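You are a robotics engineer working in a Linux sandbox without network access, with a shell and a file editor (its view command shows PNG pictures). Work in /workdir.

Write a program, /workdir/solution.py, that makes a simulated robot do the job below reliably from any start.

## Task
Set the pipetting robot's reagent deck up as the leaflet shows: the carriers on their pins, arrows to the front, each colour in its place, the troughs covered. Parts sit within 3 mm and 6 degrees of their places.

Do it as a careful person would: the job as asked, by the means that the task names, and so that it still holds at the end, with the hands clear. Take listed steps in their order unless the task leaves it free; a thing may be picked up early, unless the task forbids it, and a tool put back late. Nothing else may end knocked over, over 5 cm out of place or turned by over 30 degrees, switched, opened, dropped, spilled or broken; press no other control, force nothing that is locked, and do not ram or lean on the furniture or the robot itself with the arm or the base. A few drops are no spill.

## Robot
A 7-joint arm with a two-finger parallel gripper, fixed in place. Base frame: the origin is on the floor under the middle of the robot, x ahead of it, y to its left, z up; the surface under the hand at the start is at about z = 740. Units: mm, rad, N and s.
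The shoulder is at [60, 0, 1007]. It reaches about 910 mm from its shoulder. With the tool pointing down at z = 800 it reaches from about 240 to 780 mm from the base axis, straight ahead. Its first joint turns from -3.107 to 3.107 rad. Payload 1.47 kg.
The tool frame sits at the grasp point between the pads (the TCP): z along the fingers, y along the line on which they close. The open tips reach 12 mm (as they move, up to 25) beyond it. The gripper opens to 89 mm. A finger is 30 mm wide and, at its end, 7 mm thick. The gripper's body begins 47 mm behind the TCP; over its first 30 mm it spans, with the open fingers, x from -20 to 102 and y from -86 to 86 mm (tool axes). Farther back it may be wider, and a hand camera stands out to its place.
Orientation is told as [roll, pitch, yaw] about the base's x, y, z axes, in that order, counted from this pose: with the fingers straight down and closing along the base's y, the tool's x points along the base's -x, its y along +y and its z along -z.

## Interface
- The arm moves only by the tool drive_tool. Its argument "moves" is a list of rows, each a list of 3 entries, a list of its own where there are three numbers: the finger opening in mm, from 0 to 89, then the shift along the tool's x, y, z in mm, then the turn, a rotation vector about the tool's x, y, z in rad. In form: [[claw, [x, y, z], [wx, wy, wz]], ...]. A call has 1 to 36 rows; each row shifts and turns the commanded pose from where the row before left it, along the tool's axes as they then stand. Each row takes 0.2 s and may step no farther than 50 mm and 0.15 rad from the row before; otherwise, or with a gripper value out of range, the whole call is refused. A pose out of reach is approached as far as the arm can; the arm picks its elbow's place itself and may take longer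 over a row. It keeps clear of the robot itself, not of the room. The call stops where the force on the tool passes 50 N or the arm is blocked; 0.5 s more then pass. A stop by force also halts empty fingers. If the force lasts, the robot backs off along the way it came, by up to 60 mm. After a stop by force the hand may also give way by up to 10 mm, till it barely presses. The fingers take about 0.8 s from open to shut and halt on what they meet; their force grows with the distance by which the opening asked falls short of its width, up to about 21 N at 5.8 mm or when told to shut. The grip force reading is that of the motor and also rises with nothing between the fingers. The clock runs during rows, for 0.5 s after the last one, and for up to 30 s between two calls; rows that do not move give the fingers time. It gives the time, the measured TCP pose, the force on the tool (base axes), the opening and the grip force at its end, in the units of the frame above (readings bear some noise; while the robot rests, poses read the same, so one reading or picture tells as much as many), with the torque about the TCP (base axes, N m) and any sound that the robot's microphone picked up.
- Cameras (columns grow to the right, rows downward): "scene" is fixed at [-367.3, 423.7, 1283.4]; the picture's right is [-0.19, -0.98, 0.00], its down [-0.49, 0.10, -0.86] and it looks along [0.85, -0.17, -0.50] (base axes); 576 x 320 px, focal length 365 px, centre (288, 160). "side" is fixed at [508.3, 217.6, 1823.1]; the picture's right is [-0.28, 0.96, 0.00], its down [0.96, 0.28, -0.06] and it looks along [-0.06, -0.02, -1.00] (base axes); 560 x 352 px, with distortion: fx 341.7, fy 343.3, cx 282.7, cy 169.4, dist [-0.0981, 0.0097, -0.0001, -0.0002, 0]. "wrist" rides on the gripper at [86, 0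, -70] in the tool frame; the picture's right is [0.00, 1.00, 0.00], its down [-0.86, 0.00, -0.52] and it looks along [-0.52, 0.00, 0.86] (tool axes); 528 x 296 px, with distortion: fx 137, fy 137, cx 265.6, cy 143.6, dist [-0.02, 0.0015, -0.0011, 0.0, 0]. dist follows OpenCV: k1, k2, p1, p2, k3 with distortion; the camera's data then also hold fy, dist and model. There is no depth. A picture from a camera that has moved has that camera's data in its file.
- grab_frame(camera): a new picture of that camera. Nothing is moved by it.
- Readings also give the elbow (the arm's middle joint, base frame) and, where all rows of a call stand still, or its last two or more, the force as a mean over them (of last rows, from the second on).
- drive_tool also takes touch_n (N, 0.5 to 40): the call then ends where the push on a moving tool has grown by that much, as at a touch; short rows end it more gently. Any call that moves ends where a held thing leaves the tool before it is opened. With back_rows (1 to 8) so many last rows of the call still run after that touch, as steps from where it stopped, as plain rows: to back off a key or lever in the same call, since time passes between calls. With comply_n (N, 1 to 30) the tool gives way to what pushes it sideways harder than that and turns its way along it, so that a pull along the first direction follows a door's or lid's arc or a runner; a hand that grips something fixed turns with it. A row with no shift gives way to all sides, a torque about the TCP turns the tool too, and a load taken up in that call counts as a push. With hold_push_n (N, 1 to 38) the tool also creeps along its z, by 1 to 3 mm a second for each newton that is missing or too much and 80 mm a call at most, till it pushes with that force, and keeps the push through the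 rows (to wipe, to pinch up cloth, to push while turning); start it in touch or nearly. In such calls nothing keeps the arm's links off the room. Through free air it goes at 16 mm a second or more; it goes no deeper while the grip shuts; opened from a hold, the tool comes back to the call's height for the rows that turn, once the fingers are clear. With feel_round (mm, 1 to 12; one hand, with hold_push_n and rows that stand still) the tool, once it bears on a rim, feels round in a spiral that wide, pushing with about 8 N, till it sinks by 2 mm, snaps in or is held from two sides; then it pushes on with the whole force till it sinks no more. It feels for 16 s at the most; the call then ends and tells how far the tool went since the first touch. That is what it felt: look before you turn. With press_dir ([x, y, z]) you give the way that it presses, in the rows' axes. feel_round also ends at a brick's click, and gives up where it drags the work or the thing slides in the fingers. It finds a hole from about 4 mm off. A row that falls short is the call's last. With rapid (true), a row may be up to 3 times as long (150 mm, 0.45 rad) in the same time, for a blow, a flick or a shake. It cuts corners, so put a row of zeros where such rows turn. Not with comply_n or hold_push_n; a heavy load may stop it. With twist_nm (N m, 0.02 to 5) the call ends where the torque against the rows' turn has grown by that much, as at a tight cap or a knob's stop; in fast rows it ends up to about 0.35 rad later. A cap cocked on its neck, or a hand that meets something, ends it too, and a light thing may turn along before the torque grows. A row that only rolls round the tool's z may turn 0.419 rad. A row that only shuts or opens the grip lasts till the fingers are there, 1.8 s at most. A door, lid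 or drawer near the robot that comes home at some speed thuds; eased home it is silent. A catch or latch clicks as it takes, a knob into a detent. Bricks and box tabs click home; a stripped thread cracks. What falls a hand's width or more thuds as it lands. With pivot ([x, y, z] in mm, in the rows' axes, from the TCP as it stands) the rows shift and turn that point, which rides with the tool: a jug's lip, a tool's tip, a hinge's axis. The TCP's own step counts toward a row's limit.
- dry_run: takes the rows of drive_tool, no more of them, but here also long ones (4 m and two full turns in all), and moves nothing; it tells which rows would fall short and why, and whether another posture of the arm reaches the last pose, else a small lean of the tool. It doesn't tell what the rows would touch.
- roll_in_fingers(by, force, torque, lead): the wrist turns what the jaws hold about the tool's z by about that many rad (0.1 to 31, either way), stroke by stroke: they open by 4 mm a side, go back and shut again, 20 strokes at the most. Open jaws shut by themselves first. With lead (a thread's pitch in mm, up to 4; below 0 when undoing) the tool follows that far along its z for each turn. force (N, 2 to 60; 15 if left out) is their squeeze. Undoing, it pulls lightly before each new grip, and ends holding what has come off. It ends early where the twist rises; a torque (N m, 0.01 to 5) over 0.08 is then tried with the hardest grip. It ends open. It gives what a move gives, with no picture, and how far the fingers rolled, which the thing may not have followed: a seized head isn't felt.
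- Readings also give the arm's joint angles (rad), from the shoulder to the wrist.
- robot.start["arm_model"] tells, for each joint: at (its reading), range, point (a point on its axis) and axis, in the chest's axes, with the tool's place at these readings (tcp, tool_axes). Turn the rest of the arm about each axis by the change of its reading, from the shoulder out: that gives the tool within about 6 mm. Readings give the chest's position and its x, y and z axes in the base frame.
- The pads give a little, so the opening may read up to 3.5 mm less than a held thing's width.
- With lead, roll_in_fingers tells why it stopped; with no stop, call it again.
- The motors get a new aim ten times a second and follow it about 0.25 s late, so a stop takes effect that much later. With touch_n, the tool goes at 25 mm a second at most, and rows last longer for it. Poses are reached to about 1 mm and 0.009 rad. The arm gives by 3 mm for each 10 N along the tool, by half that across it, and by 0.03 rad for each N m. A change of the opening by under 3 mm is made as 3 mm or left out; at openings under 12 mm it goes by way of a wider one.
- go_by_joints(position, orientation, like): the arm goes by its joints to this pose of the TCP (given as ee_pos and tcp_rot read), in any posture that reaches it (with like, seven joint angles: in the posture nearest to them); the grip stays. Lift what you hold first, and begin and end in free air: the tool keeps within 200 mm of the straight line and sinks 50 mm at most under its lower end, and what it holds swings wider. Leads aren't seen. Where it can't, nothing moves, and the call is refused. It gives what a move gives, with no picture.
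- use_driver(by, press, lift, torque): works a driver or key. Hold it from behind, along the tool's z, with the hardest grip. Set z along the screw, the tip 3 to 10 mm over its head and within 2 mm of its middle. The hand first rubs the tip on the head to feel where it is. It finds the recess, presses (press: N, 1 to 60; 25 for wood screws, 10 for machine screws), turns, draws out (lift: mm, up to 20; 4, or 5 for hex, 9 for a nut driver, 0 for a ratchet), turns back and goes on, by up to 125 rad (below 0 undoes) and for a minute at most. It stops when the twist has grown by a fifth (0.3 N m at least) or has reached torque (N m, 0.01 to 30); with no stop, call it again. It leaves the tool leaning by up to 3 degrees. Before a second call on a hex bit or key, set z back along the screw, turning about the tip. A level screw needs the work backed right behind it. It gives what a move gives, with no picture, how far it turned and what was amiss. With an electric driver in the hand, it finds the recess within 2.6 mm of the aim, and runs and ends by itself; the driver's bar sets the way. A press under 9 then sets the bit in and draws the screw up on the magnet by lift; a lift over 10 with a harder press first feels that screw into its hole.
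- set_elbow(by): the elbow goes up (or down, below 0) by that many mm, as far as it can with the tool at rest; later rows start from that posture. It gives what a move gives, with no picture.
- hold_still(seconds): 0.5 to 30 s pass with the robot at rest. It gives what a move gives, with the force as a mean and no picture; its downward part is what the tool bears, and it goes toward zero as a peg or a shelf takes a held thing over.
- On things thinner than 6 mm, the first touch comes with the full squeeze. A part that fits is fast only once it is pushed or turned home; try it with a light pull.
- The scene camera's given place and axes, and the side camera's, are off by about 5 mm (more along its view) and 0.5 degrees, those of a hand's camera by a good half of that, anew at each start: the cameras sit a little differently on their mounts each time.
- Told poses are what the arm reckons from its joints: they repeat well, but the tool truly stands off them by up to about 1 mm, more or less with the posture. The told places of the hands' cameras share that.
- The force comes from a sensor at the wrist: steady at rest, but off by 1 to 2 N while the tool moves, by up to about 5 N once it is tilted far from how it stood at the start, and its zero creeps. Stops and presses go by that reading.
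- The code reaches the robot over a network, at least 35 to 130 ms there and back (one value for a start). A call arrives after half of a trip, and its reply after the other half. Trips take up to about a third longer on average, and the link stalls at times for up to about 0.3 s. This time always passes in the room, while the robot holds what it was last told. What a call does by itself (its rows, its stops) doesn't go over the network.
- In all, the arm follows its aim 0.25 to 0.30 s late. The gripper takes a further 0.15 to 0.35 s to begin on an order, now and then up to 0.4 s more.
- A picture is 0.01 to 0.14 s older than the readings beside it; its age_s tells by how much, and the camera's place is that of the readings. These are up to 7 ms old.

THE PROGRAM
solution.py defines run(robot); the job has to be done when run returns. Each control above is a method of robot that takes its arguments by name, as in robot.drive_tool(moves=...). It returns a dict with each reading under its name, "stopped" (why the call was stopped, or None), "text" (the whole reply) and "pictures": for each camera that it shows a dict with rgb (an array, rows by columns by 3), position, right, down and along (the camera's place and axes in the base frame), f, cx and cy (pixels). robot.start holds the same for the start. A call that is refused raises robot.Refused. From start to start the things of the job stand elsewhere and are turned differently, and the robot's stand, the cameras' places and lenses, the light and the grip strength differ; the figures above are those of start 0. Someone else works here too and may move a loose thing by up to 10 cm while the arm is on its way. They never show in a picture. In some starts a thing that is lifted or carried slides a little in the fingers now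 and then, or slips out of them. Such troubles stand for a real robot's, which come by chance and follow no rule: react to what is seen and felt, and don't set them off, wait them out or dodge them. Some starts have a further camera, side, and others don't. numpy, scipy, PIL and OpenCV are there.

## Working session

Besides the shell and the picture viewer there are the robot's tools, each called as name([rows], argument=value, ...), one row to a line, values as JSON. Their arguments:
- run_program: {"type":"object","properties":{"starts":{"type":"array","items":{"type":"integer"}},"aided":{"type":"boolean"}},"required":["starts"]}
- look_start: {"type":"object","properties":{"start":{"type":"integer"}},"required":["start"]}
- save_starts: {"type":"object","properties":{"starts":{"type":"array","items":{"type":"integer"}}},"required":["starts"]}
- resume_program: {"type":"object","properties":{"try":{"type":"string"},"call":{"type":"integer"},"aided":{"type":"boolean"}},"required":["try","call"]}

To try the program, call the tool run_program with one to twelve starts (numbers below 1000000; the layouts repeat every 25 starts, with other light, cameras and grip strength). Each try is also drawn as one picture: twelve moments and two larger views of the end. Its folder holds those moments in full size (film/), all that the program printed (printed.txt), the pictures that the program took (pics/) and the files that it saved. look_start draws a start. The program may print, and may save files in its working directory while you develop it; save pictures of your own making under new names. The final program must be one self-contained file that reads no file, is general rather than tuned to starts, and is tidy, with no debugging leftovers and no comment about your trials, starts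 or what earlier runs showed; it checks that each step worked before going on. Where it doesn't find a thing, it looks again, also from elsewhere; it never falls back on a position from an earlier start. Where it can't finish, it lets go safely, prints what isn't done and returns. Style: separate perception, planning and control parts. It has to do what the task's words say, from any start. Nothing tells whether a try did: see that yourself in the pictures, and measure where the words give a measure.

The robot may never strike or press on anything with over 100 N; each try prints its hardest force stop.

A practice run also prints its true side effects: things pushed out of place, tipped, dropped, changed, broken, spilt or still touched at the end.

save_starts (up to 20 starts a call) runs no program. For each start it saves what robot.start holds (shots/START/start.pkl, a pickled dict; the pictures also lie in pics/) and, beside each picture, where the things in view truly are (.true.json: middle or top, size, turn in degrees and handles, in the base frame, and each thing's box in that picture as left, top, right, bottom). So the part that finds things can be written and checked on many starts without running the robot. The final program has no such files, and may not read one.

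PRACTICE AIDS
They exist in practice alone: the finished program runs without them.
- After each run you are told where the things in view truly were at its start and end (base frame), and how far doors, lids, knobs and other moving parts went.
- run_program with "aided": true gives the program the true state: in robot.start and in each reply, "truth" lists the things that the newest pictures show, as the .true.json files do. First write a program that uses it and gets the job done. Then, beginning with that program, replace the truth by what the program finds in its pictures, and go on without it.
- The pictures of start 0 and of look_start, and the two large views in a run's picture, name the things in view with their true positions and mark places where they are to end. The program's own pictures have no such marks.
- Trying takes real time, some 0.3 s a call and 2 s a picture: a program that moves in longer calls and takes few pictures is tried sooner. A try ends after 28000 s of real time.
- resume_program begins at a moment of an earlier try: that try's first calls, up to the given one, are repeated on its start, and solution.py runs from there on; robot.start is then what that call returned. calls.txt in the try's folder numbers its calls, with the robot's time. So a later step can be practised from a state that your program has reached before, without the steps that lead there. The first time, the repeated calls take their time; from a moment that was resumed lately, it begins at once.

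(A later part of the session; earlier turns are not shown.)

```bash
cd /workdir && cat src/d_body* src/f_planning*
```

```text
# ================================================================ the robot's body

FULL_OPENING = 89.0
FINGERS_DOWN = np.diag([-1.0, 1.0, -1.0])


def tip_reach(opening):
    """How far the fingertips stand out beyond the TCP; they swing on 55 mm links."""
    return np.sqrt(55.0 ** 2 - (opening / 2 - 9) ** 2) - 30


def finger_solids(opening):
    face, tip = opening / 2, tip_reach(opening)
    links = [(15.5, 0, 7.5, tip - 7, tip), (15.5, 0, 14.3, tip - 38, tip - 7),
             (15.5, 2, 23, tip - 52, tip - 38), (11, 0, 42, -95, tip - 50)]
    return [Solid.between((-x, x), (side * (face + y0), side * (face + y1)), (z0, z1))
            for side in (-1, 1) for x, y0, y1, z0, z1 in links]


HAND_SOLIDS = [Solid.between((-22, 22), (-53, 53), (-77, -45)),
               Solid.between((-60, 38), (-53, 53), (-150, -77)),
               Solid.between((-46, 46), (-46, 46), (-380, -150), True)]
CAMERA_SOLIDS = [Solid.between((72, 120), (-16, 16), (-106, -58)),
                 Solid.between((38, 80), (-8, 8), (-132, -80))]


def tool_pose(place, heading, lean=0.0):
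    """Fingers down with the camera toward the heading, then leant about the closing line.

    A lean above zero brings the fingertips toward the camera's side.
    """
    return pose(place, (spin(Z * (heading + np.pi)) @ pose(turn=FINGERS_DOWN) @ spin(Y * lean))[:3, :3])


class Kinematics:
    """The arm in its plain posture: elbow up, in the plane of shoulder and wrist."""

    FREE, SPARE = [0, 1, 3, 4, 5, 6], np.array([0.1] * 6 + [0.2])

    def __init__(self, start):
        model = start["arm_model"]
        chest = pose(start["chest position"], np.transpose(start["chest axes"]))
        self.at, self.limits = np.array(model["at"]), np.array(model["range"])
        self.points = carry(chest, model["point"])
        self.axes = unit(np.array(model["axis"]) @ chest[:3, :3].T)
        self.tool = chest @ pose(model["tcp"], np.transpose(model["tool_axes"]))
        self.shoulder = self.points[0]

    def forward(self, joints):
        """Tool poses, and the joints' points and axes, for rows of joint angles."""
        T = np.tile(np.eye(4), (len(joints), 1, 1))
        points, axes = [], []
        for point, axis, angle in zip(self.points, self.axes, (joints - self.at).T):
            points.append(T[:, :3, :3] @ point + T[:, :3, 3])
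            axes.append(T[:, :3, :3] @ axis)
            link = np.tile(np.eye(4), (len(joints), 1, 1))
            link[:, :3, :3] = Rotation.from_rotvec(angle[:, None] * axis).as_matrix()
            link[:, :3, 3] = point - link[:, :3, :3] @ point
            T = T @ link
        return T @ self.tool, np.stack(points, 1), np.stack(axes, 1)

    def solve(self, goals):
        """Joint angles for tool poses, and whether each is reached with room to spare."""
        goals = np.asarray(goals)
        wrist = goals[:, :3, 3] - 250 * goals[:, :3, 2] - self.shoulder
        bearing = np.arctan2(wrist[:, 1], wrist[:, 0])
        closing = np.arctan2(-goals[:, 0, 1], goals[:, 1, 1])
        joints = np.tile([0, 0.1, 0, 2.0, 0, 1.1, 0], (len(goals), 1))
        joints[:, 0], joints[:, 6] = bearing, wrap(bearing - closing - np.pi)
        for _ in range(25):
            T, points, axes = self.forward(joints)
            turn = Rotation.from_matrix(goals[:, :3, :3] @ T[:, :3, :3].transpose(0, 2, 1))
            miss = np.hstack([(goals - T)[:, :3, 3] / 300, turn.as_rotvec()])
            if abs(miss).max() < 1e-3:
                break
            slope = np.dstack([np.cross(axes, T[:, None, :3, 3] - points) / 300, axes])[:, self.FREE]
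            step = np.linalg.solve(slope @ slope.transpose(0, 2, 1) + 2e-3 * np.eye(6),
                                   slope @ miss[..., None])[..., 0]
            joints[:, self.FREE] += step / np.maximum(1, abs(step).max(1, keepdims=True) / 0.5)
        joints[:, 6] = wrap(joints[:, 6])
        inside = (joints > self.limits[:, 0] + self.SPARE) & (joints < self.limits[:, 1] - self.SPARE)
        bent = joints[:, 3] > 0.65
        return joints, (abs(miss).max(1) < 5e-3) & inside.all(1) & bent



# ======================================================================== planning

MARGINS = (1, 3, 6, 12, 24)                                # steps of clearance round the hand
TIGHTNESS = np.array([np.inf, 1.6, 0.5, 0.15, 0.03, 0])    # the cost of keeping so many of them
PLAY = 10.0                # how much wider than a part the fingers open
APPROACH = 60.0            # the straight way in to a grip, and out of it
TRAVEL = 85.0              # the least height above the bench for travelling
MOST_LEAN = 1.1


@cache
def hand_points(opening):
    fingers = [solid.surface(6 if solid.radius < 30 else 12) for solid in finger_solids(opening)]
    body = [Solid(s.frame, s.half + 4, s.is_round).surface(14 if s.radius < 100 else 28)
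            for s in HAND_SOLIDS + CAMERA_SOLIDS]
    return np.vstack(fingers + body)


def gripping_points(width, opening):
    """The hand's surface with the fingers open, and the fingertips as they stand when shut."""
    shut = hand_points(width)
    return np.vstack([hand_points(opening), shut[shut[:, 2] > tip_reach(width) - 1]])


class Room:
    """The free space over the bench.  Away from the board and the parts, things that are
    no business of this job may stand; the hand is kept above the height of those.
    """

    def __init__(self, bench, without=None):
        table = bench.deck[2, 3]
        bare = Relief(bench.deck)
        self.things = bare.plus(bench.loose_solids(without))
        known = bench.floor.plus([s for part in bench.parts if part.pose is not None for s in part.solids])
        away = cv2.distanceTransform((known.heights < table + 1).astype(np.uint8), cv2.DIST_L2, 5)
        strange = table + np.select([away > 130, away > 72], [150, 105], np.maximum(0, 1.4 * (away - 25)))
        if bench.leaflet is None:
            strange[:, 150 - Relief.CORNER[1]:] = table + 280
        self.strange, self.layers = Relief(bench.deck, strange.astype(np.float32)), []
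        for margin in MARGINS:
            things = self.things.widened(margin).heights
            layer = np.maximum(bench.floor_within(margin).heights + 1.5, things + 0.7 * margin * (things > table))
            self.layers.append(np.maximum(layer, self.strange.heights) if margin > 1 else layer)
        self.layers = np.dstack(self.layers)

    def clearance(self, tools, points):
        """How many of the margins the points keep, for each of a stack of tool poses."""
        def count(batch):
            spots = carry(batch, points)
            cells = self.things.cells(spots)
            return (spots[..., 2:] > self.layers[cells[..., 0], cells[..., 1]]).all(1).sum(1)

        return in_batches(count, tools, 100000 // len(points))

    def risk(self, tools, points):
        """The cost of each tool pose for coming close to things or into unknown space; inf where it collides."""
        def intrusion(batch):
            spots = carry(batch, points)
            return (self.strange(spots) - spots[..., 2]).max(1, initial=0)

        clearance = self.clearance(tools, points)
        costs = TIGHTNESS[clearance]
        costs[clearance == 1] += in_batches(intrusion, tools[clearance == 1], 100000 // len(points)) / 6
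        return costs


@dataclass
class Grips:
    """Ways to hold a part: tool poses in the part's frame, the widths held and how poor each is."""
    tools: np.ndarray
    widths: np.ndarray
    costs: np.ndarray

    def only(self, chosen):
        return Grips(self.tools[chosen], self.widths[chosen], self.costs[chosen])


def grips_on(hold, side):
    """Grips that close on a solid along the x axis of a side: all round it, at several depths."""
    half = abs(hold.half @ side[:3, :3])
    across = [0] if hold.is_round else between(-half[1], half[1], 1.5)
    face = np.array(list(itertools.product([0], across, between(-half[2], half[2], 1.5))))
    for pitch in np.arange(24) * np.pi / 12 if half[0] < 32 else ():
        frame = spin(X * pitch) @ tool_pose((0, 0, 0), np.pi / 2)
        x, _, z = carry(inverse(frame), face).T
        for shift in (0, -6, 6, -13, 13, -30, 30, -50, 50, -70, 70):
            under = z[abs(x - shift) < 13]
            for tip in under.min() + np.array([6, 8.5, 11, 14, 17, 21, 26, 32]) if len(under) else ():
                area = ((under < tip) & (under > tip - 35)).sum() * (20 if hold.is_round else 2.25)
                if area > 70 and tip < under.max() + 14 and abs(shift) <= x.max() + 1:
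                    tool = hold.frame @ side @ frame @ pose((shift, 0, tip - tip_reach(2 * half[0])))
                    yield tool, 2 * half[0], 120 / area + 0.004 * abs(shift)


@cache
def all_grips(part):
    sides = [spin(Z * turn) for turn in np.arange(4 // (part.symmetry or 4)) * np.pi / 2]
    sides += ON_SIDE[::part.symmetry] if part.symmetry else []
    found = [grip for hold in part.shape.holds for side in sides for grip in grips_on(hold, side)]
    return Grips(*map(np.array, zip(*found)))


def fits_hand(part, tool, width):
    """Whether the part, so held, touches nothing but the pads."""
    points = carry(inverse(tool), part.shape.hull)
    knuckles = Solid.between((-15, 15), (-45, 45), (-60, tip_reach(width) - 46))
    return (min(solid.gap(points).min() for solid in finger_solids(width + 3) + [knuckles]) > 1.2
            and min(solid.gap(points).min() for solid in HAND_SOLIDS + CAMERA_SOLIDS) > 5)


def twins(part):
    """The turns about a part's z axis that leave it looking the same."""
    count = part.symmetry or 24
    return poses((0, 0, 0), matrices(np.outer(np.arange(count) * 2 * np.pi / count, Z)))


def lean_of(tools):
    return np.arccos(np.clip(-tools[..., 2, 2], -1, 1))


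def opening_for(width, twist=0.0):
    return min(FULL_OPENING, (width + 34 * abs(np.sin(twist))) / np.cos(twist) + PLAY)


@dataclass
class Transfer:
    """One move of a part: how it is gripped and where it is put."""
    cost: float
    grip: np.ndarray            # the tool in the part's frame, once the fingers are shut
    width: float
    target: np.ndarray          # the part's pose when it is put down
    is_seat: bool               # whether that is its place, or only a spot to grip it anew
    pick: np.ndarray = None     # the tool's pose for the grip
    opening: float = None       # and the fingers' opening on the way there


class Planner:
    def __init__(self, kinematics, bench, camera):
        self.kinematics, self.bench, self.camera = kinematics, bench, camera
        self.failures = []          # tool poses at which a grip did not work

    def bearing(self, point):
        return np.arctan2(*(point - self.kinematics.shoulder)[1::-1])

    def strain(self, tools):
        """The cost of the arm's posture at each tool pose; inf out of reach."""
        joints, reached = self.kinematics.solve(tools)
        elbow, wrist, roll = joints[:, 3], joints[:, 5], abs(joints[:, 6])
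        cost = np.maximum(0, 1 - elbow) + 3 * np.maximum(0, elbow - 2.65) + 4 * np.maximum(0, 0.3 - wrist)
        return np.where(reached, cost + 0.01 * roll ** 2 + 0.5 * (roll > 2.65), np.inf)

    def viewpoint(self, room, points, reach, turn, lean, taken=()):
        """A free pose from which the camera sees the points: about this far off, turned from the
        arm's bearing and leant as wished, and from another side than the views already taken.
        """
        target = points.mean(0)
        wishes = np.array(list(itertools.product((1, 1.25, 1.6), np.arange(-8, 8) * np.pi / 8,
                                                 lean + np.array([0, -0.25, 0.25, -0.5, 0.5]))))
        tools = np.array([tool_pose(target, self.bearing(target) + turn + more, leant) for _, more, leant in wishes])
        sights = tools[:, :3, :3] @ self.camera[:3, :3] @ unit(np.array([0, -0.33, 1]))
        eyes = target - reach * wishes[:, :1] * sights
        tools[:, :3, 3] = eyes - tools[:, :3, :3] @ self.camera[:3, 3]
        tools[:, 2, 3] = np.maximum(tools[:, 2, 3], self.bench.deck[2, 3] + TRAVEL + 15)
        lines = points + np.linspace(0.05, 0.9, 18)[:, None, None, None] * (eyes[:, None] - points)
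        cost = 2 * (room.things(lines) > lines[..., 2]).any(0).mean(1)
        cost += 1.5 * (wishes[:, 0] - 1) + 0.3 * abs(wishes[:, 1]) + 0.8 * abs(wishes[:, 2] - lean)
        for view in taken:
            cost += 2.5 * np.maximum(0, 0.6 - norm(sights - unit(target - view.eye)))
        cost += self.strain(tools) + np.where(room.clearance(tools, hand_points(FULL_OPENING)) < 5, np.inf, 0)
        return tools[cost.argmin()] if np.isfinite(cost.min()) else None

    def _ways_up(self, tool, points, height):
        """Lists of stops that take the tool up to a height over the bench: straight up as far as
        the arm reaches, and from there also on toward the bench's front or toward the robot.
        """
        deck = self.bench.deck
        lift = max(0, deck[2, 3] + height - carry(tool, points)[:, 2].min())
        steps = [shifted(tool, Z * lift * share) for share in np.linspace(1, 0, 6)]
        top = steps[self.kinematics.solve(steps)[1].argmax()]
        forward = -deck[:3, 1] * max(0, (inverse(deck) @ tool)[1, 3] + 20)
        inward = 100 * unit((self.kinematics.shoulder - tool[:3, 3]) * [1, 1, 0])
        return [top], [top, shifted(steps[0], forward)], [top, shifted(steps[0], inward)]

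    def _arcs(self, stops):
        """A path through the stops along arcs of the joints; None if one is out of reach."""
        joints, reached = self.kinematics.solve(stops)
        path = [stops[0]]
        for (a, b), (first, last) in zip(itertools.pairwise(joints), itertools.pairwise(stops)):
            shares = between(0, 1, 1 / max(1, distance(first, last) / 38, abs(b - a).max() / 0.125))
            arc = self.kinematics.forward(a + shares[:, None] * (b - a))[0]
            arc[:, 2, 3] = first[2, 3] + shares * (last[2, 3] - first[2, 3])
            path += [*arc, last]
        return path if reached[1:].all() else None

    def route(self, room, start, goal, points):
        """The shortest of the clearest paths for the tool: up, across and straight down; or None."""
        options = []
        for height in TRAVEL + np.array([0, 25, 55, 95, 150, 220]):
            ways = itertools.product(self._ways_up(start, points, height), self._ways_up(goal, points, height))
            options += [(height + 60 * len(up + down), up + down[::-1]) for up, down in ways]
        best, most = None, 1
        for _, stops in sorted(options, key=lambda option: option[0]):
            path = self._arcs(stops)
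            clearance = 0 if path is None else room.clearance(np.array(path), points).min()
            if clearance > most:
                best, most = path + [goal], clearance
            if most == len(MARGINS):
                break
        return best

    def _handling(self, room, part, T, grips, twist=0.0):
        """For each grip the cost of using it on the part at pose T, and the best tool pose for that.

        With a twist the hand comes in turned about the vertical, and the fingers swing the part in line.
        """
        tools = T @ twins(part) @ grips.tools[:, None]
        tools[..., :3, :3] = spin(Z * twist)[:3, :3] @ tools[..., :3, :3]
        costs = np.full(tools.shape[:2], np.inf)
        for width in np.unique(grips.widths):
            points = gripping_points(width, opening_for(width, twist))
            tips = np.array(list(itertools.product((-15, 15), (-width / 2 - 5, width / 2 + 5), [tip_reach(width)])))
            wanted = (grips.widths == width) & np.isfinite(grips.costs)
            family, twin = np.nonzero(wanted[:, None] & (lean_of(tools) < MOST_LEAN))
            keep = room.clearance(tools[family, twin], tips) > 0
            keep &= np.isin(family, [i for i in set(family[keep]) if fits_hand(part, grips.tools[i], width)])
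            family, twin = family[keep], twin[keep]
            if len(family):
                chosen = tools[family, twin]
                cost = np.max([room.risk(chosen @ pose((0, 0, -back)), points) for back in (0, APPROACH / 2, APPROACH)], 0)
                if twist:
                    swung = shifted(chosen @ np.linalg.inv(grips.tools[family]), 3 * Z)
                    cost[room.clearance(swung, part.shape.corners) == 0] = np.inf
                lever = norm((carry(chosen, (0, 0, 12)) - carry(T, part.shape.middle))[:, :2])
                cost += 0.7 * lean_of(chosen) ** 2 + (lever / 70) ** 2
                free = np.isfinite(cost)
                if free.any():
                    hover = chosen[free] @ pose((0, 0, -APPROACH))
                    cost[free] += np.max([self.strain(way) for way in (chosen[free], hover, shifted(hover, 60 * Z))], axis=0)
                costs[family, twin] = cost
        for failure in self.failures:
            costs += 1.5 / (1 + (((tools - failure) / [0.4, 0.4, 0.4, 10]) ** 2).sum((-1, -2)))
        return costs.min(1), tools[np.arange(len(tools)), costs.argmin(1)]

    def _putting(self, room, part, T, grips, is_seat):
        """The best of the grips to put a part down at pose T, as a transfer that lacks its pick."""
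        costs, tools = self._handling(room, part, T, grips)
        costs = grips.costs + (2 if is_seat else 1) * costs
        best = costs.argmin()
        grip = grips.tools[best]
        return Transfer(costs[best], grip, grips.widths[best], tools[best] @ inverse(grip), is_seat)

    def _parkings(self, room, part, stance):
        """For each of several headings, the best free and level spot for the part in a stance."""
        deck, floor = self.bench.deck, self.bench.floor
        is_free = (room.things.heights < deck[2, 3] + 1) & (floor.heights > deck[2, 3] + 1)
        is_free &= floor.widened(1).heights == floor.widened(-1).heights
        space = Relief(deck, cv2.distanceTransform(is_free.astype(np.uint8), cv2.DIST_L2, 5))
        spots = carry(deck, at_height(np.mgrid[-390:400:15, -120:100:15].reshape(2, -1).T, 0))
        spots = spots[floor(spots) < deck[2, 3] + BOARD + 1]
        comfort = abs(norm((spots - self.kinematics.shoulder)[:, :2]) - 470)
        for heading in np.arange(12 // (part.symmetry or 1)) * np.pi / 6 if part.symmetry or tilt(stance) else [0]:
            turn = (deck @ spin(Z * heading) @ stance)[:3, :3]
            places = poses(spots - turn @ part.shape.middle, np.tile(turn, (len(spots), 1, 1)))
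            free = space(carry(places, part.shape.corners)).min(1)
            best = np.argmax(np.minimum(free, 55) - 0.1 * comfort - 100 * (free < 10))
            if free[best] >= 10:
                yield settle(part.shape, places[[best]], floor)[0]

    def _parking(self, room, part, grips):
        """The best way to a free spot, judged together with the best next move from there."""
        every = all_grips(part)
        seating = every.costs + 2 * self._handling(room, part, self.bench.goal(part), every)[0]
        righting = every.costs + 4 + 2 * lean_of(every.tools) ** 2
        onward = Grips(every.tools, every.widths, np.minimum(seating, righting)).only(lean_of(every.tools) < 1.6)
        plans = []
        for stance in [UPRIGHT] + ON_END[::part.symmetry or 2] + ON_SIDE[::part.symmetry or 1][:2 * part.symmetry]:
            for spot in self._parkings(room, part, stance):
                plan = self._putting(room, part, spot, grips, False)
                if np.isfinite(plan.cost):
                    plan.cost += 1.5 + min(20, (onward.costs + self._handling(room, part, spot, onward)[0]).min())
                    plans.append(plan)
            if any(plan.cost < grips.costs.min() + 6 for plan in plans):
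                break
        return plans

    def _destination(self, room, part, grips, may_seat):
        """Where to go with a part, and by which of the grips; None if there is no way."""
        plans = [self._putting(room, part, self.bench.goal(part), grips, True)] if may_seat else []
        if not plans or plans[0].cost > grips.costs.min() + 2.5:
            plans += self._parking(room, part, grips)
        note('destination', part, [round(float(plan.cost), 2) for plan in plans])
        return min((plan for plan in plans if np.isfinite(plan.cost)), key=lambda plan: plan.cost, default=None)

    def _transfer(self, room, part, grips, twists, may_seat):
        ways = []
        for twist in twists:
            costs, picks = self._handling(room, part, part.pose, grips, twist)
            ways.append((grips.costs + costs + 3 * abs(twist), picks, twist))
            if ways[0][0].min() < 3:
                break
        costs, picks, twist = min(ways, key=lambda way: way[0].min())
        if not np.isfinite(costs.min()):
            return None
        plan = self._destination(room, part, Grips(grips.tools, grips.widths, costs), may_seat)
        if plan is not None:
            plan.pick = picks[(grips.tools == plan.grip).all((1, 2)).argmax()]
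            plan.opening = opening_for(plan.width, twist)
            note('transfer', part, plan, twist, costs.min())
        return plan

    def transfer(self, room, part, may_seat=True):
        """Plan the next move of a part, trying the plain grips first; None if there is no way."""
        every = all_grips(part)
        if may_seat and tilt(part.pose) < 0.1:
            plain = every.only(lean_of(every.tools) < 0.1)
            costs, _ = self._handling(room, part, self.bench.goal(part), plain)
            plan = self._transfer(room, part, plain.only(costs < 0.3), [0], True) if costs.min() < 0.3 else None
            if plan is not None and plan.cost < 0.8:
                return plan
        return self._transfer(room, part, every, (0, -0.25, 0.25, -0.5, 0.5) if part.symmetry else [0], may_seat)

    def put_down(self, room, part, plan, may_seat):
        """Plan anew where a held part goes, after it has shifted in the fingers; None if nowhere."""
        return self._destination(room, part, Grips(plan.grip[None], np.array([plan.width]), np.zeros(1)), may_seat)

    def in_the_way(self, part, T, margin):
        """The other loose parts within a margin of a part at pose T or above it, nearest first."""
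        path = [solid.moved(shifted(T, up * Z)) for solid in part.shape.solids for up in (0, 20, 40, 60)]
        gaps = {other: min(solid.gap(carry(other.pose, other.shape.hull)).min() for solid in path)
                for other in self.bench.parts if other is not part and other.pose is not None and not other.is_seated}
        return sorted((other for other, gap in gaps.items() if gap < margin), key=gaps.get)

    def can_hold(self, room, tool, width):
        points = gripping_points(width, opening_for(width))
        return room.clearance(tool[None], points)[0] > 0 and np.isfinite(self.strain(tool[None])[0])
```

```bash
cd /workdir && sed -n 1,290p src/e_perception.py
```

```text
# ====================================================================== perception

# Red less green and blue less green as shares of the sum, how far they spread, and the range
# of the brightness's logarithm, all with the deck plate as white.
COLOURS = {
    "black": (0, 0.01, 0.04, -3, -0.7), "ink": (0, -0.01, 0.06, -3, -0.15),
    "grey": (0, 0.005, 0.035, -1.3, -0.1), "plate": (0, 0, 0.06, -0.3, 0.35),
    "white": (0.012, -0.015, 0.035, -0.5, 2), "board": (-0.055, 0.075, 0.05, -1, -0.1),
    "teal": (-0.19, 0.01, 0.07, -1.6, 0.1), "orange": (0.26, -0.135, 0.065, -1, 1),
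    "brown": (0.14, -0.08, 0.055, -2, -0.45), "red": (0.32, -0.005, 0.08, -1.5, 1),
    "yellow": (0.08, -0.26, 0.085, -1.4, 1), "green": (-0.24, -0.15, 0.095, -1.7, 1),
    "blue": (-0.1, 0.22, 0.06, -1.6, 1), "purple": (0.075, 0.2, 0.065, -1.4, 1)}
SATURATION = (0.75, 1.35)       # how much paler or deeper a colour may look in gloss and shade
ENOUGH = np.array([0.42, 0.27, 12])     # the least colour match, edge match and number of edges
LENIENT = 0.6                   # the share of that which does where a part is expected
NUDGE = 130.0                   # how far from its last place a part is looked for at first


class View:
    """A picture of the hand camera, freed of distortion, with the maps drawn from it."""

    def __init__(self, picture, tool, opening):
        self.f, self.centre = picture["f"], np.array([picture["cx"], picture["cy"]]) - 0.5
        square = np.array([[self.f, 0, self.centre[0]], [0, self.f, self.centre[1]], [0, 0, 1]])
        lens = square.copy()
        lens[1, 1] = picture.get("fy", self.f)
        self.size = np.array(picture["rgb"].shape[1::-1])
        grid = cv2.initUndistortRectifyMap(lens, np.array(picture.get("dist", [0.0] * 5)), None, square,
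                                           tuple(self.size), cv2.CV_32FC1)
        self.rgb = cv2.remap(picture["rgb"].astype(np.float32), *grid, cv2.INTER_CUBIC,
                             borderMode=cv2.BORDER_REPLICATE)
        axes = Rotation.from_matrix(np.transpose([picture["right"], picture["down"], picture["along"]]))
        self.told = pose(picture["position"], axes.as_matrix())
        self.tool, self.opening = tool, opening
        self.hand = [solid.moved(tool) for solid in finger_solids(opening) + HAND_SOLIDS[:1]]
        self.correct(np.eye(4), np.full(3, np.percentile(self.rgb, 85)))

    def correct(self, mount, white):
        """Take on the camera's true place on its mount and its white balance."""
        self.frame, self.white, self.maps = self.told @ mount, white, {}
        self.eye, self.inward = self.frame[:3, 3], inverse(self.frame)
        return self

    def pixels(self, points):
        """Project points given in the camera's frame; tell which fall into the picture."""
        depth = points[..., 2:]
        uv = self.f * points[..., :2] / np.maximum(depth, 1) + self.centre
        return uv, (depth[..., 0] > 10) & ((uv > 3) & (uv < self.size - 4)).all(-1)

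    def sees(self, points, solids=()):
        """Which points are in the picture and hidden neither by the hand nor by the solids."""
        seen = self.pixels(carry(self.inward, points))[1]
        for group, margin in ((self.hand, 0.5), (solids, -0.4)):
            for solid in group:
                seen[seen] = solid.crossing(self.eye, points[seen], margin) >= 1
        return seen

    @cached_property
    def is_open(self):
        """The pixels that the hand does not cover."""
        mask = np.ones(self.size[::-1], np.uint8)
        for solid in self.hand:
            uv = self.pixels(carry(inverse(self.told), solid.surface(100)))[0]
            cv2.fillConvexPoly(mask, cv2.convexHull(uv.round().astype(np.int32)), 0)
        return cv2.erode(mask, np.ones((5, 5))) > 0

    def rays(self, uv):
        return at_height((uv - self.centre) / self.f, 1) @ self.frame[:3, :3].T

    def evidence(self, colour, blur):
        """How well each pixel fits a colour; for None, its edge strength along the doubled angle.

        The maps of the edges and of the last two colours are kept.
        """
        maps = self.maps[colour] = self.maps.pop(colour, {})
        for stale in [name for name in self.maps if name][:-2]:
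            del self.maps[stale]
        if blur not in maps:
            spread = cv2.GaussianBlur(self._colour_map(*COLOURS[colour]) if colour else self._edge_map(), (0, 0), blur)
            if colour is None:
                spread *= (0.4 + blur) / np.maximum(1, (0.4 + blur) * cv2.magnitude(*cv2.split(spread)))[..., None]
            maps[blur] = spread.astype(np.float16)
        return maps[blur]

    def _colour_map(self, red, blue, spread, darkest, brightest):
        r, g, b = cv2.split(np.maximum(cv2.GaussianBlur(self.rgb, (0, 0), 0.7), 0) / self.white.astype(np.float32))
        total = r + g + b + 0.15
        r, b, light = (r - g) / total, (b - g) / total, np.log(total / 3)
        depth = np.clip((r * red + b * blue) / (red ** 2 + blue ** 2 + 1e-9), *SATURATION)
        off = ((r - depth * red) ** 2 + (b - depth * blue) ** 2) / spread ** 2
        off += ((light - np.clip(light, darkest, brightest)) / 0.15) ** 2
        return 1 / (1 + off ** 2)

    def _edge_map(self):
        smooth = cv2.GaussianBlur(self.rgb, (0, 0), 0.9)
        across, down = (cv2.Sobel(smooth, -1, *order) / 4 for order in ((1, 0), (0, 1)))
        xx, yy, xy = ((a * b).sum(-1) for a, b in ((across, across), (down, down), (across, down)))
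        scale = cv2.dilate(xx + yy, np.ones((3, 3))) + self.faint(smooth.mean(-1)) ** 2
        return (np.dstack([xx - yy, 2 * xy]) / scale[..., None]).astype(np.float32)

    def faint(self, brightness):
        """The contrast at which an edge counts by half."""
        return 0.06 * brightness + 0.03 * self.white.mean()

    def sample(self, uv):
        uv = uv.astype(np.float32)
        return cv2.remap(self.rgb, uv[..., 0], uv[..., 1], cv2.INTER_LINEAR, borderMode=cv2.BORDER_REPLICATE)


def facing(points, normals, eyes):
    """The cosine between each face's normal and the way to each eye."""
    squares = (eyes ** 2).sum(-1)[..., None] - 2 * eyes @ points.T + (points ** 2).sum(1)
    return (eyes @ normals.T - (points * normals).sum(1)) / np.sqrt(squares + 1)


def showing(edges, eyes):
    """Which edges show from each eye: marks and creases on faces toward it, smooth edges in outline."""
    first, second = (facing(edges[:, 0], edges[:, i], eyes) for i in (2, 3))
    bend = (edges[:, 2] * edges[:, 3]).sum(1)
    return np.where((bend > 0.7) & (bend < 0.999), first * second < 0,
                    np.maximum(first, second) > np.where(bend > 0.7, 0.4, 0.15))


def trace(shape, T, view, reach, solids):
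    """Look across a shape's edges for the picture's edges, up to reach pixels away.

    Gives the edge points and their gradients (pixels a mm) in the camera's frame,
    how far off the picture's edge lies from each, and how distinct that is (0 to 1).
    """
    edges = np.vstack([shape.edges, shape.details])
    edges = edges[showing(edges, carry(inverse(T), view.eye))]
    edges = edges[view.sees(carry(T, edges[:, 0]), [s.moved(T) for s in shape.solids] + solids)]
    points, along = carry(view.inward @ T, edges[:, 0]), edges[:, 1] @ (view.inward @ T)[:3, :3].T
    if not len(points):
        return points, points, np.zeros(0), np.zeros(0)
    plane = np.cross(points, along)
    plane /= norm(plane[:, :2])[:, None] + 1e-9
    normal, steps = plane[:, None, :2], np.arange(-reach - 1, reach + 1.01, 0.25)
    line = view.pixels(points)[0][:, None] + steps[:, None] * normal
    profile = np.mean([view.sample(line + k * normal[..., ::-1] * [1, -1]) for k in (-1, 0, 1)], axis=0)
    rise, steps = norm(profile[:, 6:] - profile[:, :-6]), steps[4:-4]
    before, here, after = rise[:, :-2], rise[:, 1:-1], rise[:, 2:]
    peaks = here * ((here >= before) & (here > after))
    best = np.arange(len(points)), np.argmax(peaks * np.exp(-0.6 * (steps / reach) ** 2), 1)
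    bend = np.minimum(before - 2 * here + after, -1e-6)
    offset = steps[best[1]] + np.clip(0.125 * ((before - after) / bend)[best], -0.25, 0.25)
    faint = view.faint(profile.mean((1, 2)))
    return points, plane * view.f / points[:, 2:], offset, peaks[best] ** 2 / (peaks[best] ** 2 + faint ** 2)


def fit(shape, start, views, slack, solids=(), reaches=(4, 3, 2, 1.5), axes=np.eye(3), mount=None):
    """Move a shape's pose until its edges lie on those of the pictures.

    slack tells how far the pose is expected to be off, along and about the given axes.
    Given a mount, the camera's place on it is fitted too, and comes back with the pose.
    """
    slack = np.r_[slack, np.repeat([3, 0.006], 3) * (mount is not None)] + 1e-6
    T, middle, change = start, carry(start, shape.middle), np.zeros(12)
    for reach in reaches:
        rows, offsets, weights = [], [], []
        for view in views:
            points, slope, offset, weight = trace(shape, T, view, reach, list(solids))
            lever, outward = (carry(view.frame, points) - middle) @ axes, slope @ view.inward[:3, :3] @ axes
            rows.append(np.hstack([outward, np.cross(lever, outward), -slope, -np.cross(points, slope)]))
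            offsets.append(offset)
            weights.append(weight)
        rows, offsets, weights = np.vstack(rows), np.concatenate(offsets), np.concatenate(weights)
        step = np.zeros(12)
        for scale in reach * np.array([1, 0.5, 0.3, 0.3]):
            pull = rows.T * (weights / (1 + ((offsets - rows @ step) / scale) ** 2))
            step = np.linalg.solve(pull @ rows + np.diag(slack ** -2), pull @ offsets - change / slack ** 2)
        change += step
        T = pose(middle + axes @ change[:3], axes @ change[3:6]) @ shifted(start, -middle)
        if mount is not None:
            for view in views:
                view.correct(mount @ pose(change[6:9], change[9:]), view.white)
    return T if mount is None else (T, mount @ pose(change[6:9], change[9:]))


def matches(shape, guesses, views, blur, thin=1, solids=None):
    """How well each of many poses fits the pictures: in colour and in edges, both 0 to 1,
    and how many edges it shows.  Lengthwise and crosswise edges must both be there.
    """
    edges = shape.edges[np.random.default_rng(0).permutation(len(shape.edges))[::thin]]
    lengthwise = abs(edges[:, 1, shape.size.argmax()]) > 0.99
    kinds = [rows for rows in (edges[lengthwise], edges[~lengthwise]) if len(rows)]
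    layers = [(1 + i, None, rows) for i, rows in enumerate(kinds)]
    layers += [(0, colour, rows[::thin * (1 + len(rows) // 150)]) for colour, rows in shape.skin.items()]
    sums, counts, shown = np.zeros((3, 1 + len(kinds), len(guesses)))
    for view in views:
        frames = view.inward @ guesses
        eyes = -np.einsum("nji,nj->ni", frames[:, :3, :3], frames[:, :3, 3])
        weight = np.minimum(1, 200 / norm(eyes - shape.middle)) ** 3
        for group, colour, rows in layers:
            guess, row = np.nonzero(facing(rows[:, 0], rows[:, 1], eyes) > 0.25 if colour else showing(rows, eyes))
            points = carry(frames, rows[:, 0])[guess, row]
            uv, seen = view.pixels(points)
            column, line = np.rint(uv * seen[:, None]).astype(int).T
            seen &= view.is_open[line, column] if solids is None else view.sees(carry(view.frame, points), solids)
            value = view.evidence(colour, blur)[line, column].astype(float)
            if not colour:
                along = np.einsum("nij,nj->ni", frames[guess, :3, :3], rows[row, 1])
                x, y = unit(along[:, :2] - points[:, :2] * (along[:, 2:] / points[:, 2:])).T
                value = value[:, 0] * (y * y - x * x) - value[:, 1] * 2 * x * y
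            sums[group] += weight * np.bincount(guess, value * seen, len(guesses))
            number = np.bincount(guess, seen, len(guesses))
            counts[group] += weight * number
            shown[group] = np.maximum(shown[group], number)
    means = sums / (counts + 3 / thin)
    edge = 1 / (1 / np.maximum(means[1:] + 0.1, 0.01)).mean(0) - 0.1
    return means[0], edge, shown[1:].sum(0)


def rate(shape, guesses, views, blur, thin=1, solids=None):
    """One figure to rank poses by: of two equal fits, the one that explains more edges wins."""
    colour, edge, shown = matches(shape, guesses, views, blur, thin, solids)
    return colour * (edge + 0.05) * np.sqrt(shown)


def settle(shape, guesses, ground):
    """Lower or lift poses until the shape rests on the ground."""
    def lifts(batch):
        corners = carry(batch, shape.corners)
        return (ground(corners) - corners[..., 2]).max(1)

    guesses[:, 2, 3] += in_batches(lifts, guesses, 1000)
    return guesses


def propose(shape, colour, stances, views, ground, region, count, rng):
    """Poses that lay a level edge of the shape along an edge, near its colour, in a picture."""
    rays, weights = [], []
    for view in views:
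        edge = view.evidence(None, 1).astype(np.float32)
        strength = norm(edge)
        is_ridge = (strength > 0.4) & (strength > 0.85 * cv2.dilate(strength, np.ones((3, 3))))
        weight = (is_ridge & view.is_open) * view.evidence(colour, 2)
        line, column = np.nonzero(weight > 0.05)
        angle = np.arctan2(edge[line, column, 1], edge[line, column, 0]) / 2
        uv = np.stack([column, line], 1)
        ray, beside = view.rays(uv), view.rays(uv + np.stack([-np.sin(angle), np.cos(angle)], 1))
        way = (TABLE + 25 - view.eye[2]) / np.minimum(ray[:, 2], -1e-3)
        keep = region(view.eye + way[:, None] * ray)
        rays.append(np.stack(np.broadcast_arrays(view.eye, ray, np.cross(ray, beside)), 1)[keep])
        weights.append((weight[line, column] / np.maximum(way, 200))[keep])
    rays, weights = np.vstack(rays), np.concatenate(weights).astype(float)
    if not len(rays):
        return np.zeros((0, 4, 4))
    guesses = []
    for stance in stances:
        lying = shape.moved(stance)
        level = lying.edges[(abs(lying.edges[:, 1, 2]) < 0.01) & (lying.edges[:, 2:, 2].max(1) > 0.4)]
        share = count // 2 if stance is stances[0] else count // (2 * len(stances) - 2)
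        eye, ray, plane = rays[rng.choice(len(rays), share, p=weights / weights.sum())].transpose(1, 0, 2)
        point, along = level[rng.integers(len(level), size=share), :2].transpose(1, 0, 2)
        yaw = np.arctan2(plane[:, 0], -plane[:, 1]) - np.arctan2(along[:, 1], along[:, 0])
        turns = matrices(np.outer(yaw + np.pi * rng.integers(2, size=share), Z))
        origin = eye + ray * (TABLE + 25 - eye[:, 2:]) / ray[:, 2:]
        for _ in range(2):
            height = ground(origin) + point[:, 2] - lying.hull[:, 2].min()
            origin = eye + ray * ((height - eye[:, 2]) / ray[:, 2])[:, None] - np.einsum("nij,nj->ni", turns, point)
        guesses.append(poses(origin, turns) @ stance)
    guesses = np.vstack(guesses)
    return settle(shape, guesses[region(carry(guesses, shape.middle))], ground)


def leaders(spots, scores, count):
    """Pick the best, but with a handicap for each better one that lies near."""
    best = np.argsort(-scores)[:600]
    rivals = np.tril(norm(spots[best, None] - spots[best]) < 30, -1).sum(1)
    return best[np.argsort(-scores[best] / (1 + rivals / count) ** 2)[:count]]


def search(shape, colour, stances, views, ground, region, count, rng):
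    """The few poses within a region that match the pictures best, by breeding good guesses."""
    guesses = propose(shape, colour, stances, views, ground, region, count, rng)
    if not len(guesses):
        return []
    lever, stretch = shape.size.max() / 2, np.clip(shape.size / 60, 0.7, 3)
    scores = in_batches(lambda batch: rate(shape, batch, views, 2.5, 3), guesses, 2000)
    for keep, scatter, blur, thin in ((80, 6, 2.5, 3), (40, 4, 2.5, 3), (24, 3, 1.5, 2), (12, 2, 1, 2), (8, 1.2, 1, 1)):
        guesses = guesses[leaders(carry(guesses, shape.middle), scores, keep)]
        brood = np.repeat(guesses, 24, 0)
        noise = rng.normal(size=(len(brood), 6)) * scatter * (np.arange(len(brood)) % 24 > 0)[:, None]
        noise[:, 3:5] *= 2 * (len(stances) > 1) * (rng.random((len(brood), 1)) < 0.3)
        middles = carry(brood, shape.middle) + np.einsum("nij,nj->ni", brood[:, :3, :3], noise[:, :3] * stretch)
        brood = poses(middles, matrices(noise[:, 3:] / lever) @ brood[:, :3, :3]) @ pose(-shape.middle)
        brood = settle(shape, brood, ground)
```

```bash
cd /workdir && sed -n 290,540p src/e_perception.py
```

```text
        brood = settle(shape, brood, ground)
        scores = rate(shape, brood, views, blur, thin).reshape(-1, 24)
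        guesses, scores = brood[scores.argmax(1) + 24 * np.arange(len(scores))], scores.max(1)
    return list(guesses[np.argsort(-scores)])


class Relief:
    """A map of heights over the bench in 1 mm cells, laid along the deck's axes."""

    CORNER, CELLS = np.array([-750, -450]), np.array([1500, 1000])

    def __init__(self, deck, heights=None):
        self.deck = deck
        self.heights = np.full(self.CELLS, deck[2, 3], np.float32) if heights is None else heights

    def cells(self, points):
        spots = (points[..., :2] - self.deck[:2, 3]) @ self.deck[:2, :2] - self.CORNER
        return np.clip(np.rint(spots).astype(int), 0, self.CELLS - 1)

    def __call__(self, points):
        cells = self.cells(points)
        return self.heights[cells[..., 0], cells[..., 1]]

    def plus(self, solids):
        heights = self.heights.copy()
        for solid in solids:
            cells = self.cells(Solid(solid.frame, solid.half).surface(1e4))
            (x0, y0), (x1, y1) = cells.min(0), cells.max(0) + 1
            floor = carry(self.deck, at_height(np.mgrid[x0:x1, y0:y1].reshape(2, -1).T + self.CORNER, 0))
            top = floor[:, 2] + 500 * (1 - solid.crossing(floor + 500 * Z, floor))
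            heights[x0:x1, y0:y1] = np.maximum(heights[x0:x1, y0:y1], top.reshape(x1 - x0, -1))
        return Relief(self.deck, heights)

    def widened(self, by):
        """The map with everything on it grown sideways, or shrunk if by is below zero."""
        disc = cv2.getStructuringElement(cv2.MORPH_ELLIPSE, (2 * abs(by) + 1,) * 2)
        return Relief(self.deck, (cv2.dilate if by > 0 else cv2.erode)(self.heights, disc))


def level(part, T):
    """The nearest pose in which the part lies flat, and the angle that it is off that."""
    ups = [stance[2, :3] for stance in [UPRIGHT, UPSIDE_DOWN] + ON_SIDE + ON_END]
    if part.symmetry == 0:
        ups[2:] = [unit(T[2, :3] * [1, 1, 0])]
    up = T[:3, :3] @ max(ups, key=lambda up: up @ T[2, :3])
    middle, angle = carry(T, part.shape.middle), np.arccos(min(1, up[2]))
    return pose(middle, unit(np.cross(up, Z)) * angle) @ shifted(T, -middle), angle


def judge(shape, T, views, solids):
    """How well one pose fits the pictures in colour and in edges, and how many edges it shows."""
    return np.ravel(matches(shape, T[None], views, 0.7, 1, [solid.moved(T) for solid in shape.solids] + solids))


def closeness(shape, T, views, solids):
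    """How finely a pose's edges lie on those of the pictures, from 0 to 1."""
    offsets, weights = np.hstack([trace(shape, T, view, 1.5, solids)[2:] for view in views])
    return (weights / (1 + (offsets / 0.4) ** 2)).sum() / (len(weights) + 1)


def shows(shape, T, views, solids, strictness=1.0):
    """Whether the pictures bear out that the shape has this pose."""
    evidence = judge(shape, T, views, solids)
    note('shows', evidence)
    return (evidence > strictness * ENOUGH).all()


def refine(part, T, views, solids, ground, reaches=(4, 3, 2, 1.5)):
    """Fit a part's pose.  It is taken to lie level unless it clearly tilts, as on an edge it may."""
    shape, can_yaw = part.shape, part.symmetry > 0 or abs(T[2, 2]) < 0.5
    slack = [*(5 - 3.5 * abs(T[2, :3])), 0.15, 0.15, 0.15 * bool(part.symmetry)]
    free = fit(shape, T, views, slack, solids, reaches, T[:3, :3])
    flat, angle = level(part, free)
    slack = [5, 5, 1.5, 0, 0, 0.1 * can_yaw]
    if angle * shape.size.max() < 3.5:
        return fit(shape, flat, views, slack, solids, (1.5, 1.5))
    flat = fit(shape, settle(shape, flat[None], ground)[0], views, slack, solids, reaches)
    doubt = 1.05 if np.ptp(ground(carry(free, shape.corners))) > 2 else 1.3
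    as_flat, as_free = (judge(shape, T, views, solids)[:2].prod() for T in (flat, free))
    return flat if doubt * as_flat > as_free else free


class Bench:
    """What is known of the bench: the deck, the leaflet, the parts and the camera's errors."""

    def __init__(self):
        self.parts, self.rng = leaflet_steps(), np.random.default_rng(0)
        self.board, self.plate, self.sheet = deck_shape(True), deck_shape(False), leaflet_shape()
        self.deck = self.leaflet = self.white = self.floor = self.wide_floors = None
        self.mount = np.eye(4)

    def view(self, picture, tool, opening):
        view = View(picture, tool, opening)
        return view if self.white is None else view.correct(self.mount, self.white)

    def loose_solids(self, without=None):
        solids = [] if self.leaflet is None else [solid.moved(self.leaflet) for solid in self.sheet.solids]
        return solids + [solid for part in self.parts if part is not without and part.pose is not None
                         for solid in part.solids]

    def solids(self, without=None):
        return [solid.moved(self.deck) for solid in self.board.solids] + self.loose_solids(without)

    def ground(self, part):
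        """What the part could rest on."""
        return self.floor.plus(self.loose_solids(part)).widened(-2)

    def floor_within(self, margin):
        """The highest point of the bench and the deck within the margin of each spot."""
        if margin not in self.wide_floors:
            self.wide_floors[margin] = self.floor.widened(margin)
        return self.wide_floors[margin]

    def _lay_deck(self, deck):
        self.deck, self.wide_floors = deck, {}
        self.floor = Relief(deck).plus([solid.moved(deck) for solid in self.board.solids])

    def goal(self, part):
        return (self.deck if part.bearer is None else part.bearer.pose) @ pose(part.seat)

    def is_home(self, part, T):
        """Whether a part with this pose sits in its place."""
        off = inverse(self.goal(part)) @ T
        turn = abs(wrap(np.arctan2(off[1, 0], off[0, 0]) * part.symmetry)) / max(1, part.symmetry)
        note('miss', part, off)
        return norm(off[:2, 3]) < 4 and abs(off[2, 3]) < 2.3 and max(tilt(off), turn) < min(0.09, 5 / part.shape.size.max())

    def _find_standing(self, shape, colour, views, table, region):
        """The pose of a large thing that stands upright on the bench, or None."""
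        found = search(shape, colour, [UPRIGHT], views, lambda p: np.full(p.shape[:-1], table), region, 4000, self.rng)
        if not found:
            return None
        found = np.array([fit(shape, T, views, [20, 20, 0, 0, 0, 0.1], reaches=(6, 4, 3, 2)) for T in found[:4]])
        colour, edge, shown = matches(shape, found, views, 1)
        best = np.argmax(colour * edge)
        note('standing', colour, edge, shown)
        return found[best] if colour[best] > 0.35 and edge[best] > 0.3 and shown[best] > 40 else None

    def find_deck(self, views):
        deck = self._find_standing(self.board, "plate", views, TABLE, lambda p: norm(p[..., :2]) < 900)
        if deck is not None:
            self._lay_deck(deck)
        return deck is not None

    def find_leaflet(self, views):
        behind = lambda points: carry(inverse(self.deck), points)[..., 1] > 120
        self.leaflet = self._find_standing(self.sheet, "white", views, self.deck[2, 3], behind)
        return self.leaflet is not None

    def calibrate(self, views):
        """Fit the camera's mount and white balance to views of the deck plate from several sides."""
        deck, self.mount = fit(self.plate, self.deck, views, [10, 10, 1, 0.005, 0.005, 0.03],
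                               reaches=(8, 6, 4, 3, 2, 1.5, 1.5), mount=np.eye(4))
        self._lay_deck(pose(deck[:3, 3], Z * np.arctan2(deck[1, 0], deck[0, 0])))
        skin = self.plate.skin["plate"]
        points = carry(self.deck, skin[skin[:, 1, 2] > 0.9, 0])
        samples = [view.sample(view.pixels(carry(view.inward, points))[0][None])[0, view.sees(points)] for view in views]
        self.white = np.median(np.vstack(samples), axis=0)
        for view in views:
            view.correct(self.mount, self.white)
        return shows(self.plate, self.deck, views, [])

    def _best_fit(self, part, views, near, radius, effort):
        def region(points):
            x, y, _ = np.moveaxis(carry(inverse(self.deck), points), -1, 0)
            inside = (abs(x) < 580) & (y > -230) & (y < 400)
            return inside if near is None else inside & (norm((points - near)[..., :2]) < radius)

        def worth(T):
            colour, edge, shown = judge(part.shape, T, views, solids)
            return colour * (edge + 0.05) * np.sqrt(shown) * (0.8 if level(part, T)[1] > 0.01 else 1)

        solids, ground = self.solids(part), self.ground(part)
        found = search(part.shape, part.colour, part.stances, views, ground, region, 3000 * effort, self.rng)[:3]
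        found += [] if part.pose is None else [part.pose]
        best = max((refine(part, T, views, solids, ground) for T in found), key=worth, default=None)
        if best is not None and part.symmetry < 2:
            end_for_end = spin(Z * np.pi) if part.symmetry else pose(2 * part.shape.middle, X * np.pi)
            best = max(best, refine(part, best @ end_for_end, views, solids, ground),
                       key=lambda T: worth(T) * closeness(part.shape, T, views, solids))
        if near is not None and part.can_be_seated and region(self.goal(part)[:3, 3]):
            home = fit(part.shape, self.goal(part), views, [0.6, 0.6, 0.1, 0, 0, 0.01], solids, (2.5, 1.5))
            note('home', part, home, best, worth)
            best = home if best is None or worth(home) > 0.85 * worth(best) else best
        note('find', part, best, views)
        return best

    def find(self, part, views, near=None, radius=NUDGE, effort=1):
        """Search for a part near a point, or all over the bench, and note its pose if it is found."""
        best = self._best_fit(part, views, near, radius, effort)
        if best is None or not shows(part.shape, best, views, self.solids(part)):
            return False
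        part.pose = best
        return True

    def is_there(self, part, views):
        """Whether a part lies where it was last seen, for all that the pictures show of that spot."""
        def is_near(T, within):
            return T is not None and norm(carry(T, part.shape.middle) - part.middle) < within

        solids = self.solids(part)
        if judge(part.shape, part.pose, views, solids)[2] < 1.5 * ENOUGH[2]:
            return True
        seen = fit(part.shape, part.pose, views, [4, 4, 0.5, 0.01, 0.01, 0.03 * bool(part.symmetry)], solids, (3, 2, 1.5))
        note('confirm', part, seen, views)
        if shows(part.shape, seen, views, solids, 1.15):
            return is_near(seen, 4.5)
        best = self._best_fit(part, views, part.middle, NUDGE, 1)
        return is_near(best, 9) and shows(part.shape, best, views, solids, LENIENT)

    def is_in_sight(self, part, view):
        points = carry(part.pose, part.shape.corners)
        return norm(points.mean(0) - view.eye) < 300 and view.sees(points, self.solids(part)).mean() > 0.7

    def in_hand(self, part, expected, view):
        """The pose of a held part, which can only have sunk or swung between the pads; None if unseen.

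        The edges that run from pad to pad tell most, since shade blurs those beside the pads.
        """
        def merits(guesses, blur):
            colour, edge, _ = matches(crossbars, guesses, [view], blur, 1, pads)
            return colour * (edge + 0.1)

        shape, tool = part.shape, view.tool
        crossbars = shape.with_edges_along(tool[:3, 1] @ expected[:3, :3])
        pads = [solid.moved(tool) for solid in finger_solids(view.opening - 3)]
        drops, swings = np.array(list(itertools.product(np.arange(-6, 24, 1.5), np.arange(-12, 13) * 0.05))).T
        pivot, down = tool @ pose((0, 0, tip_reach(view.opening) - 10)), unit(-tool[2, :3] * [1, 0, 1])
        guesses = pivot @ poses(np.outer(drops, down), matrices(np.outer(swings, Y))) @ inverse(pivot) @ expected
        odds = np.where(swings == 0, 1, 0.72 - 0.2 * abs(swings)) * (1 - 0.005 * abs(drops))
        scores = odds * merits(guesses, 1.2)
        best = [np.argmax(scores * (swings == 0)), *np.argsort(-scores)[:5]]
        slacks = [[0.25 + 2 * swing, 0.3, 1, 0.002, 0.018 if swing else 0.003, 0.002] for swing in abs(swings[best])]
        fitted = [fit(shape, T, [view], slack, pads, (2.5, 1.5, 1.5), tool[:3, :3]) for T, slack in zip(guesses[best], slacks)]
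        fitted.append(fit(shape, expected, [view], [0.7, 0.3, 0.7, 0.002, 0.003, 0.002], pads, (5, 3, 1.5), tool[:3, :3]))
        scores = merits(np.array(fitted), 0.7) * np.sqrt([closeness(shape, T, [view], pads) for T in fitted])
        T = fitted[np.argmax(scores * np.append(odds[best], 1))]
        note('in hand', part, T, [view], expected, 10 * scores)
        return T if shows(crossbars, T, [view], pads, LENIENT) else None

    def seat_as_seen(self, part, view, held):
        """A part's place as it shows in a picture from just above it."""
        shape, T = (self.plate, self.deck) if part.bearer is None else (part.bearer.shape, part.bearer.pose)
        solids = [s.moved(held) for s in part.shape.solids] + self.loose_solids(part.bearer)
        return fit(shape, T, [view], [0.6, 0.6, 0, 0, 0, 0.5 / shape.size.max()], solids, (2, 1.5, 1.5)) @ pose(part.seat)
```

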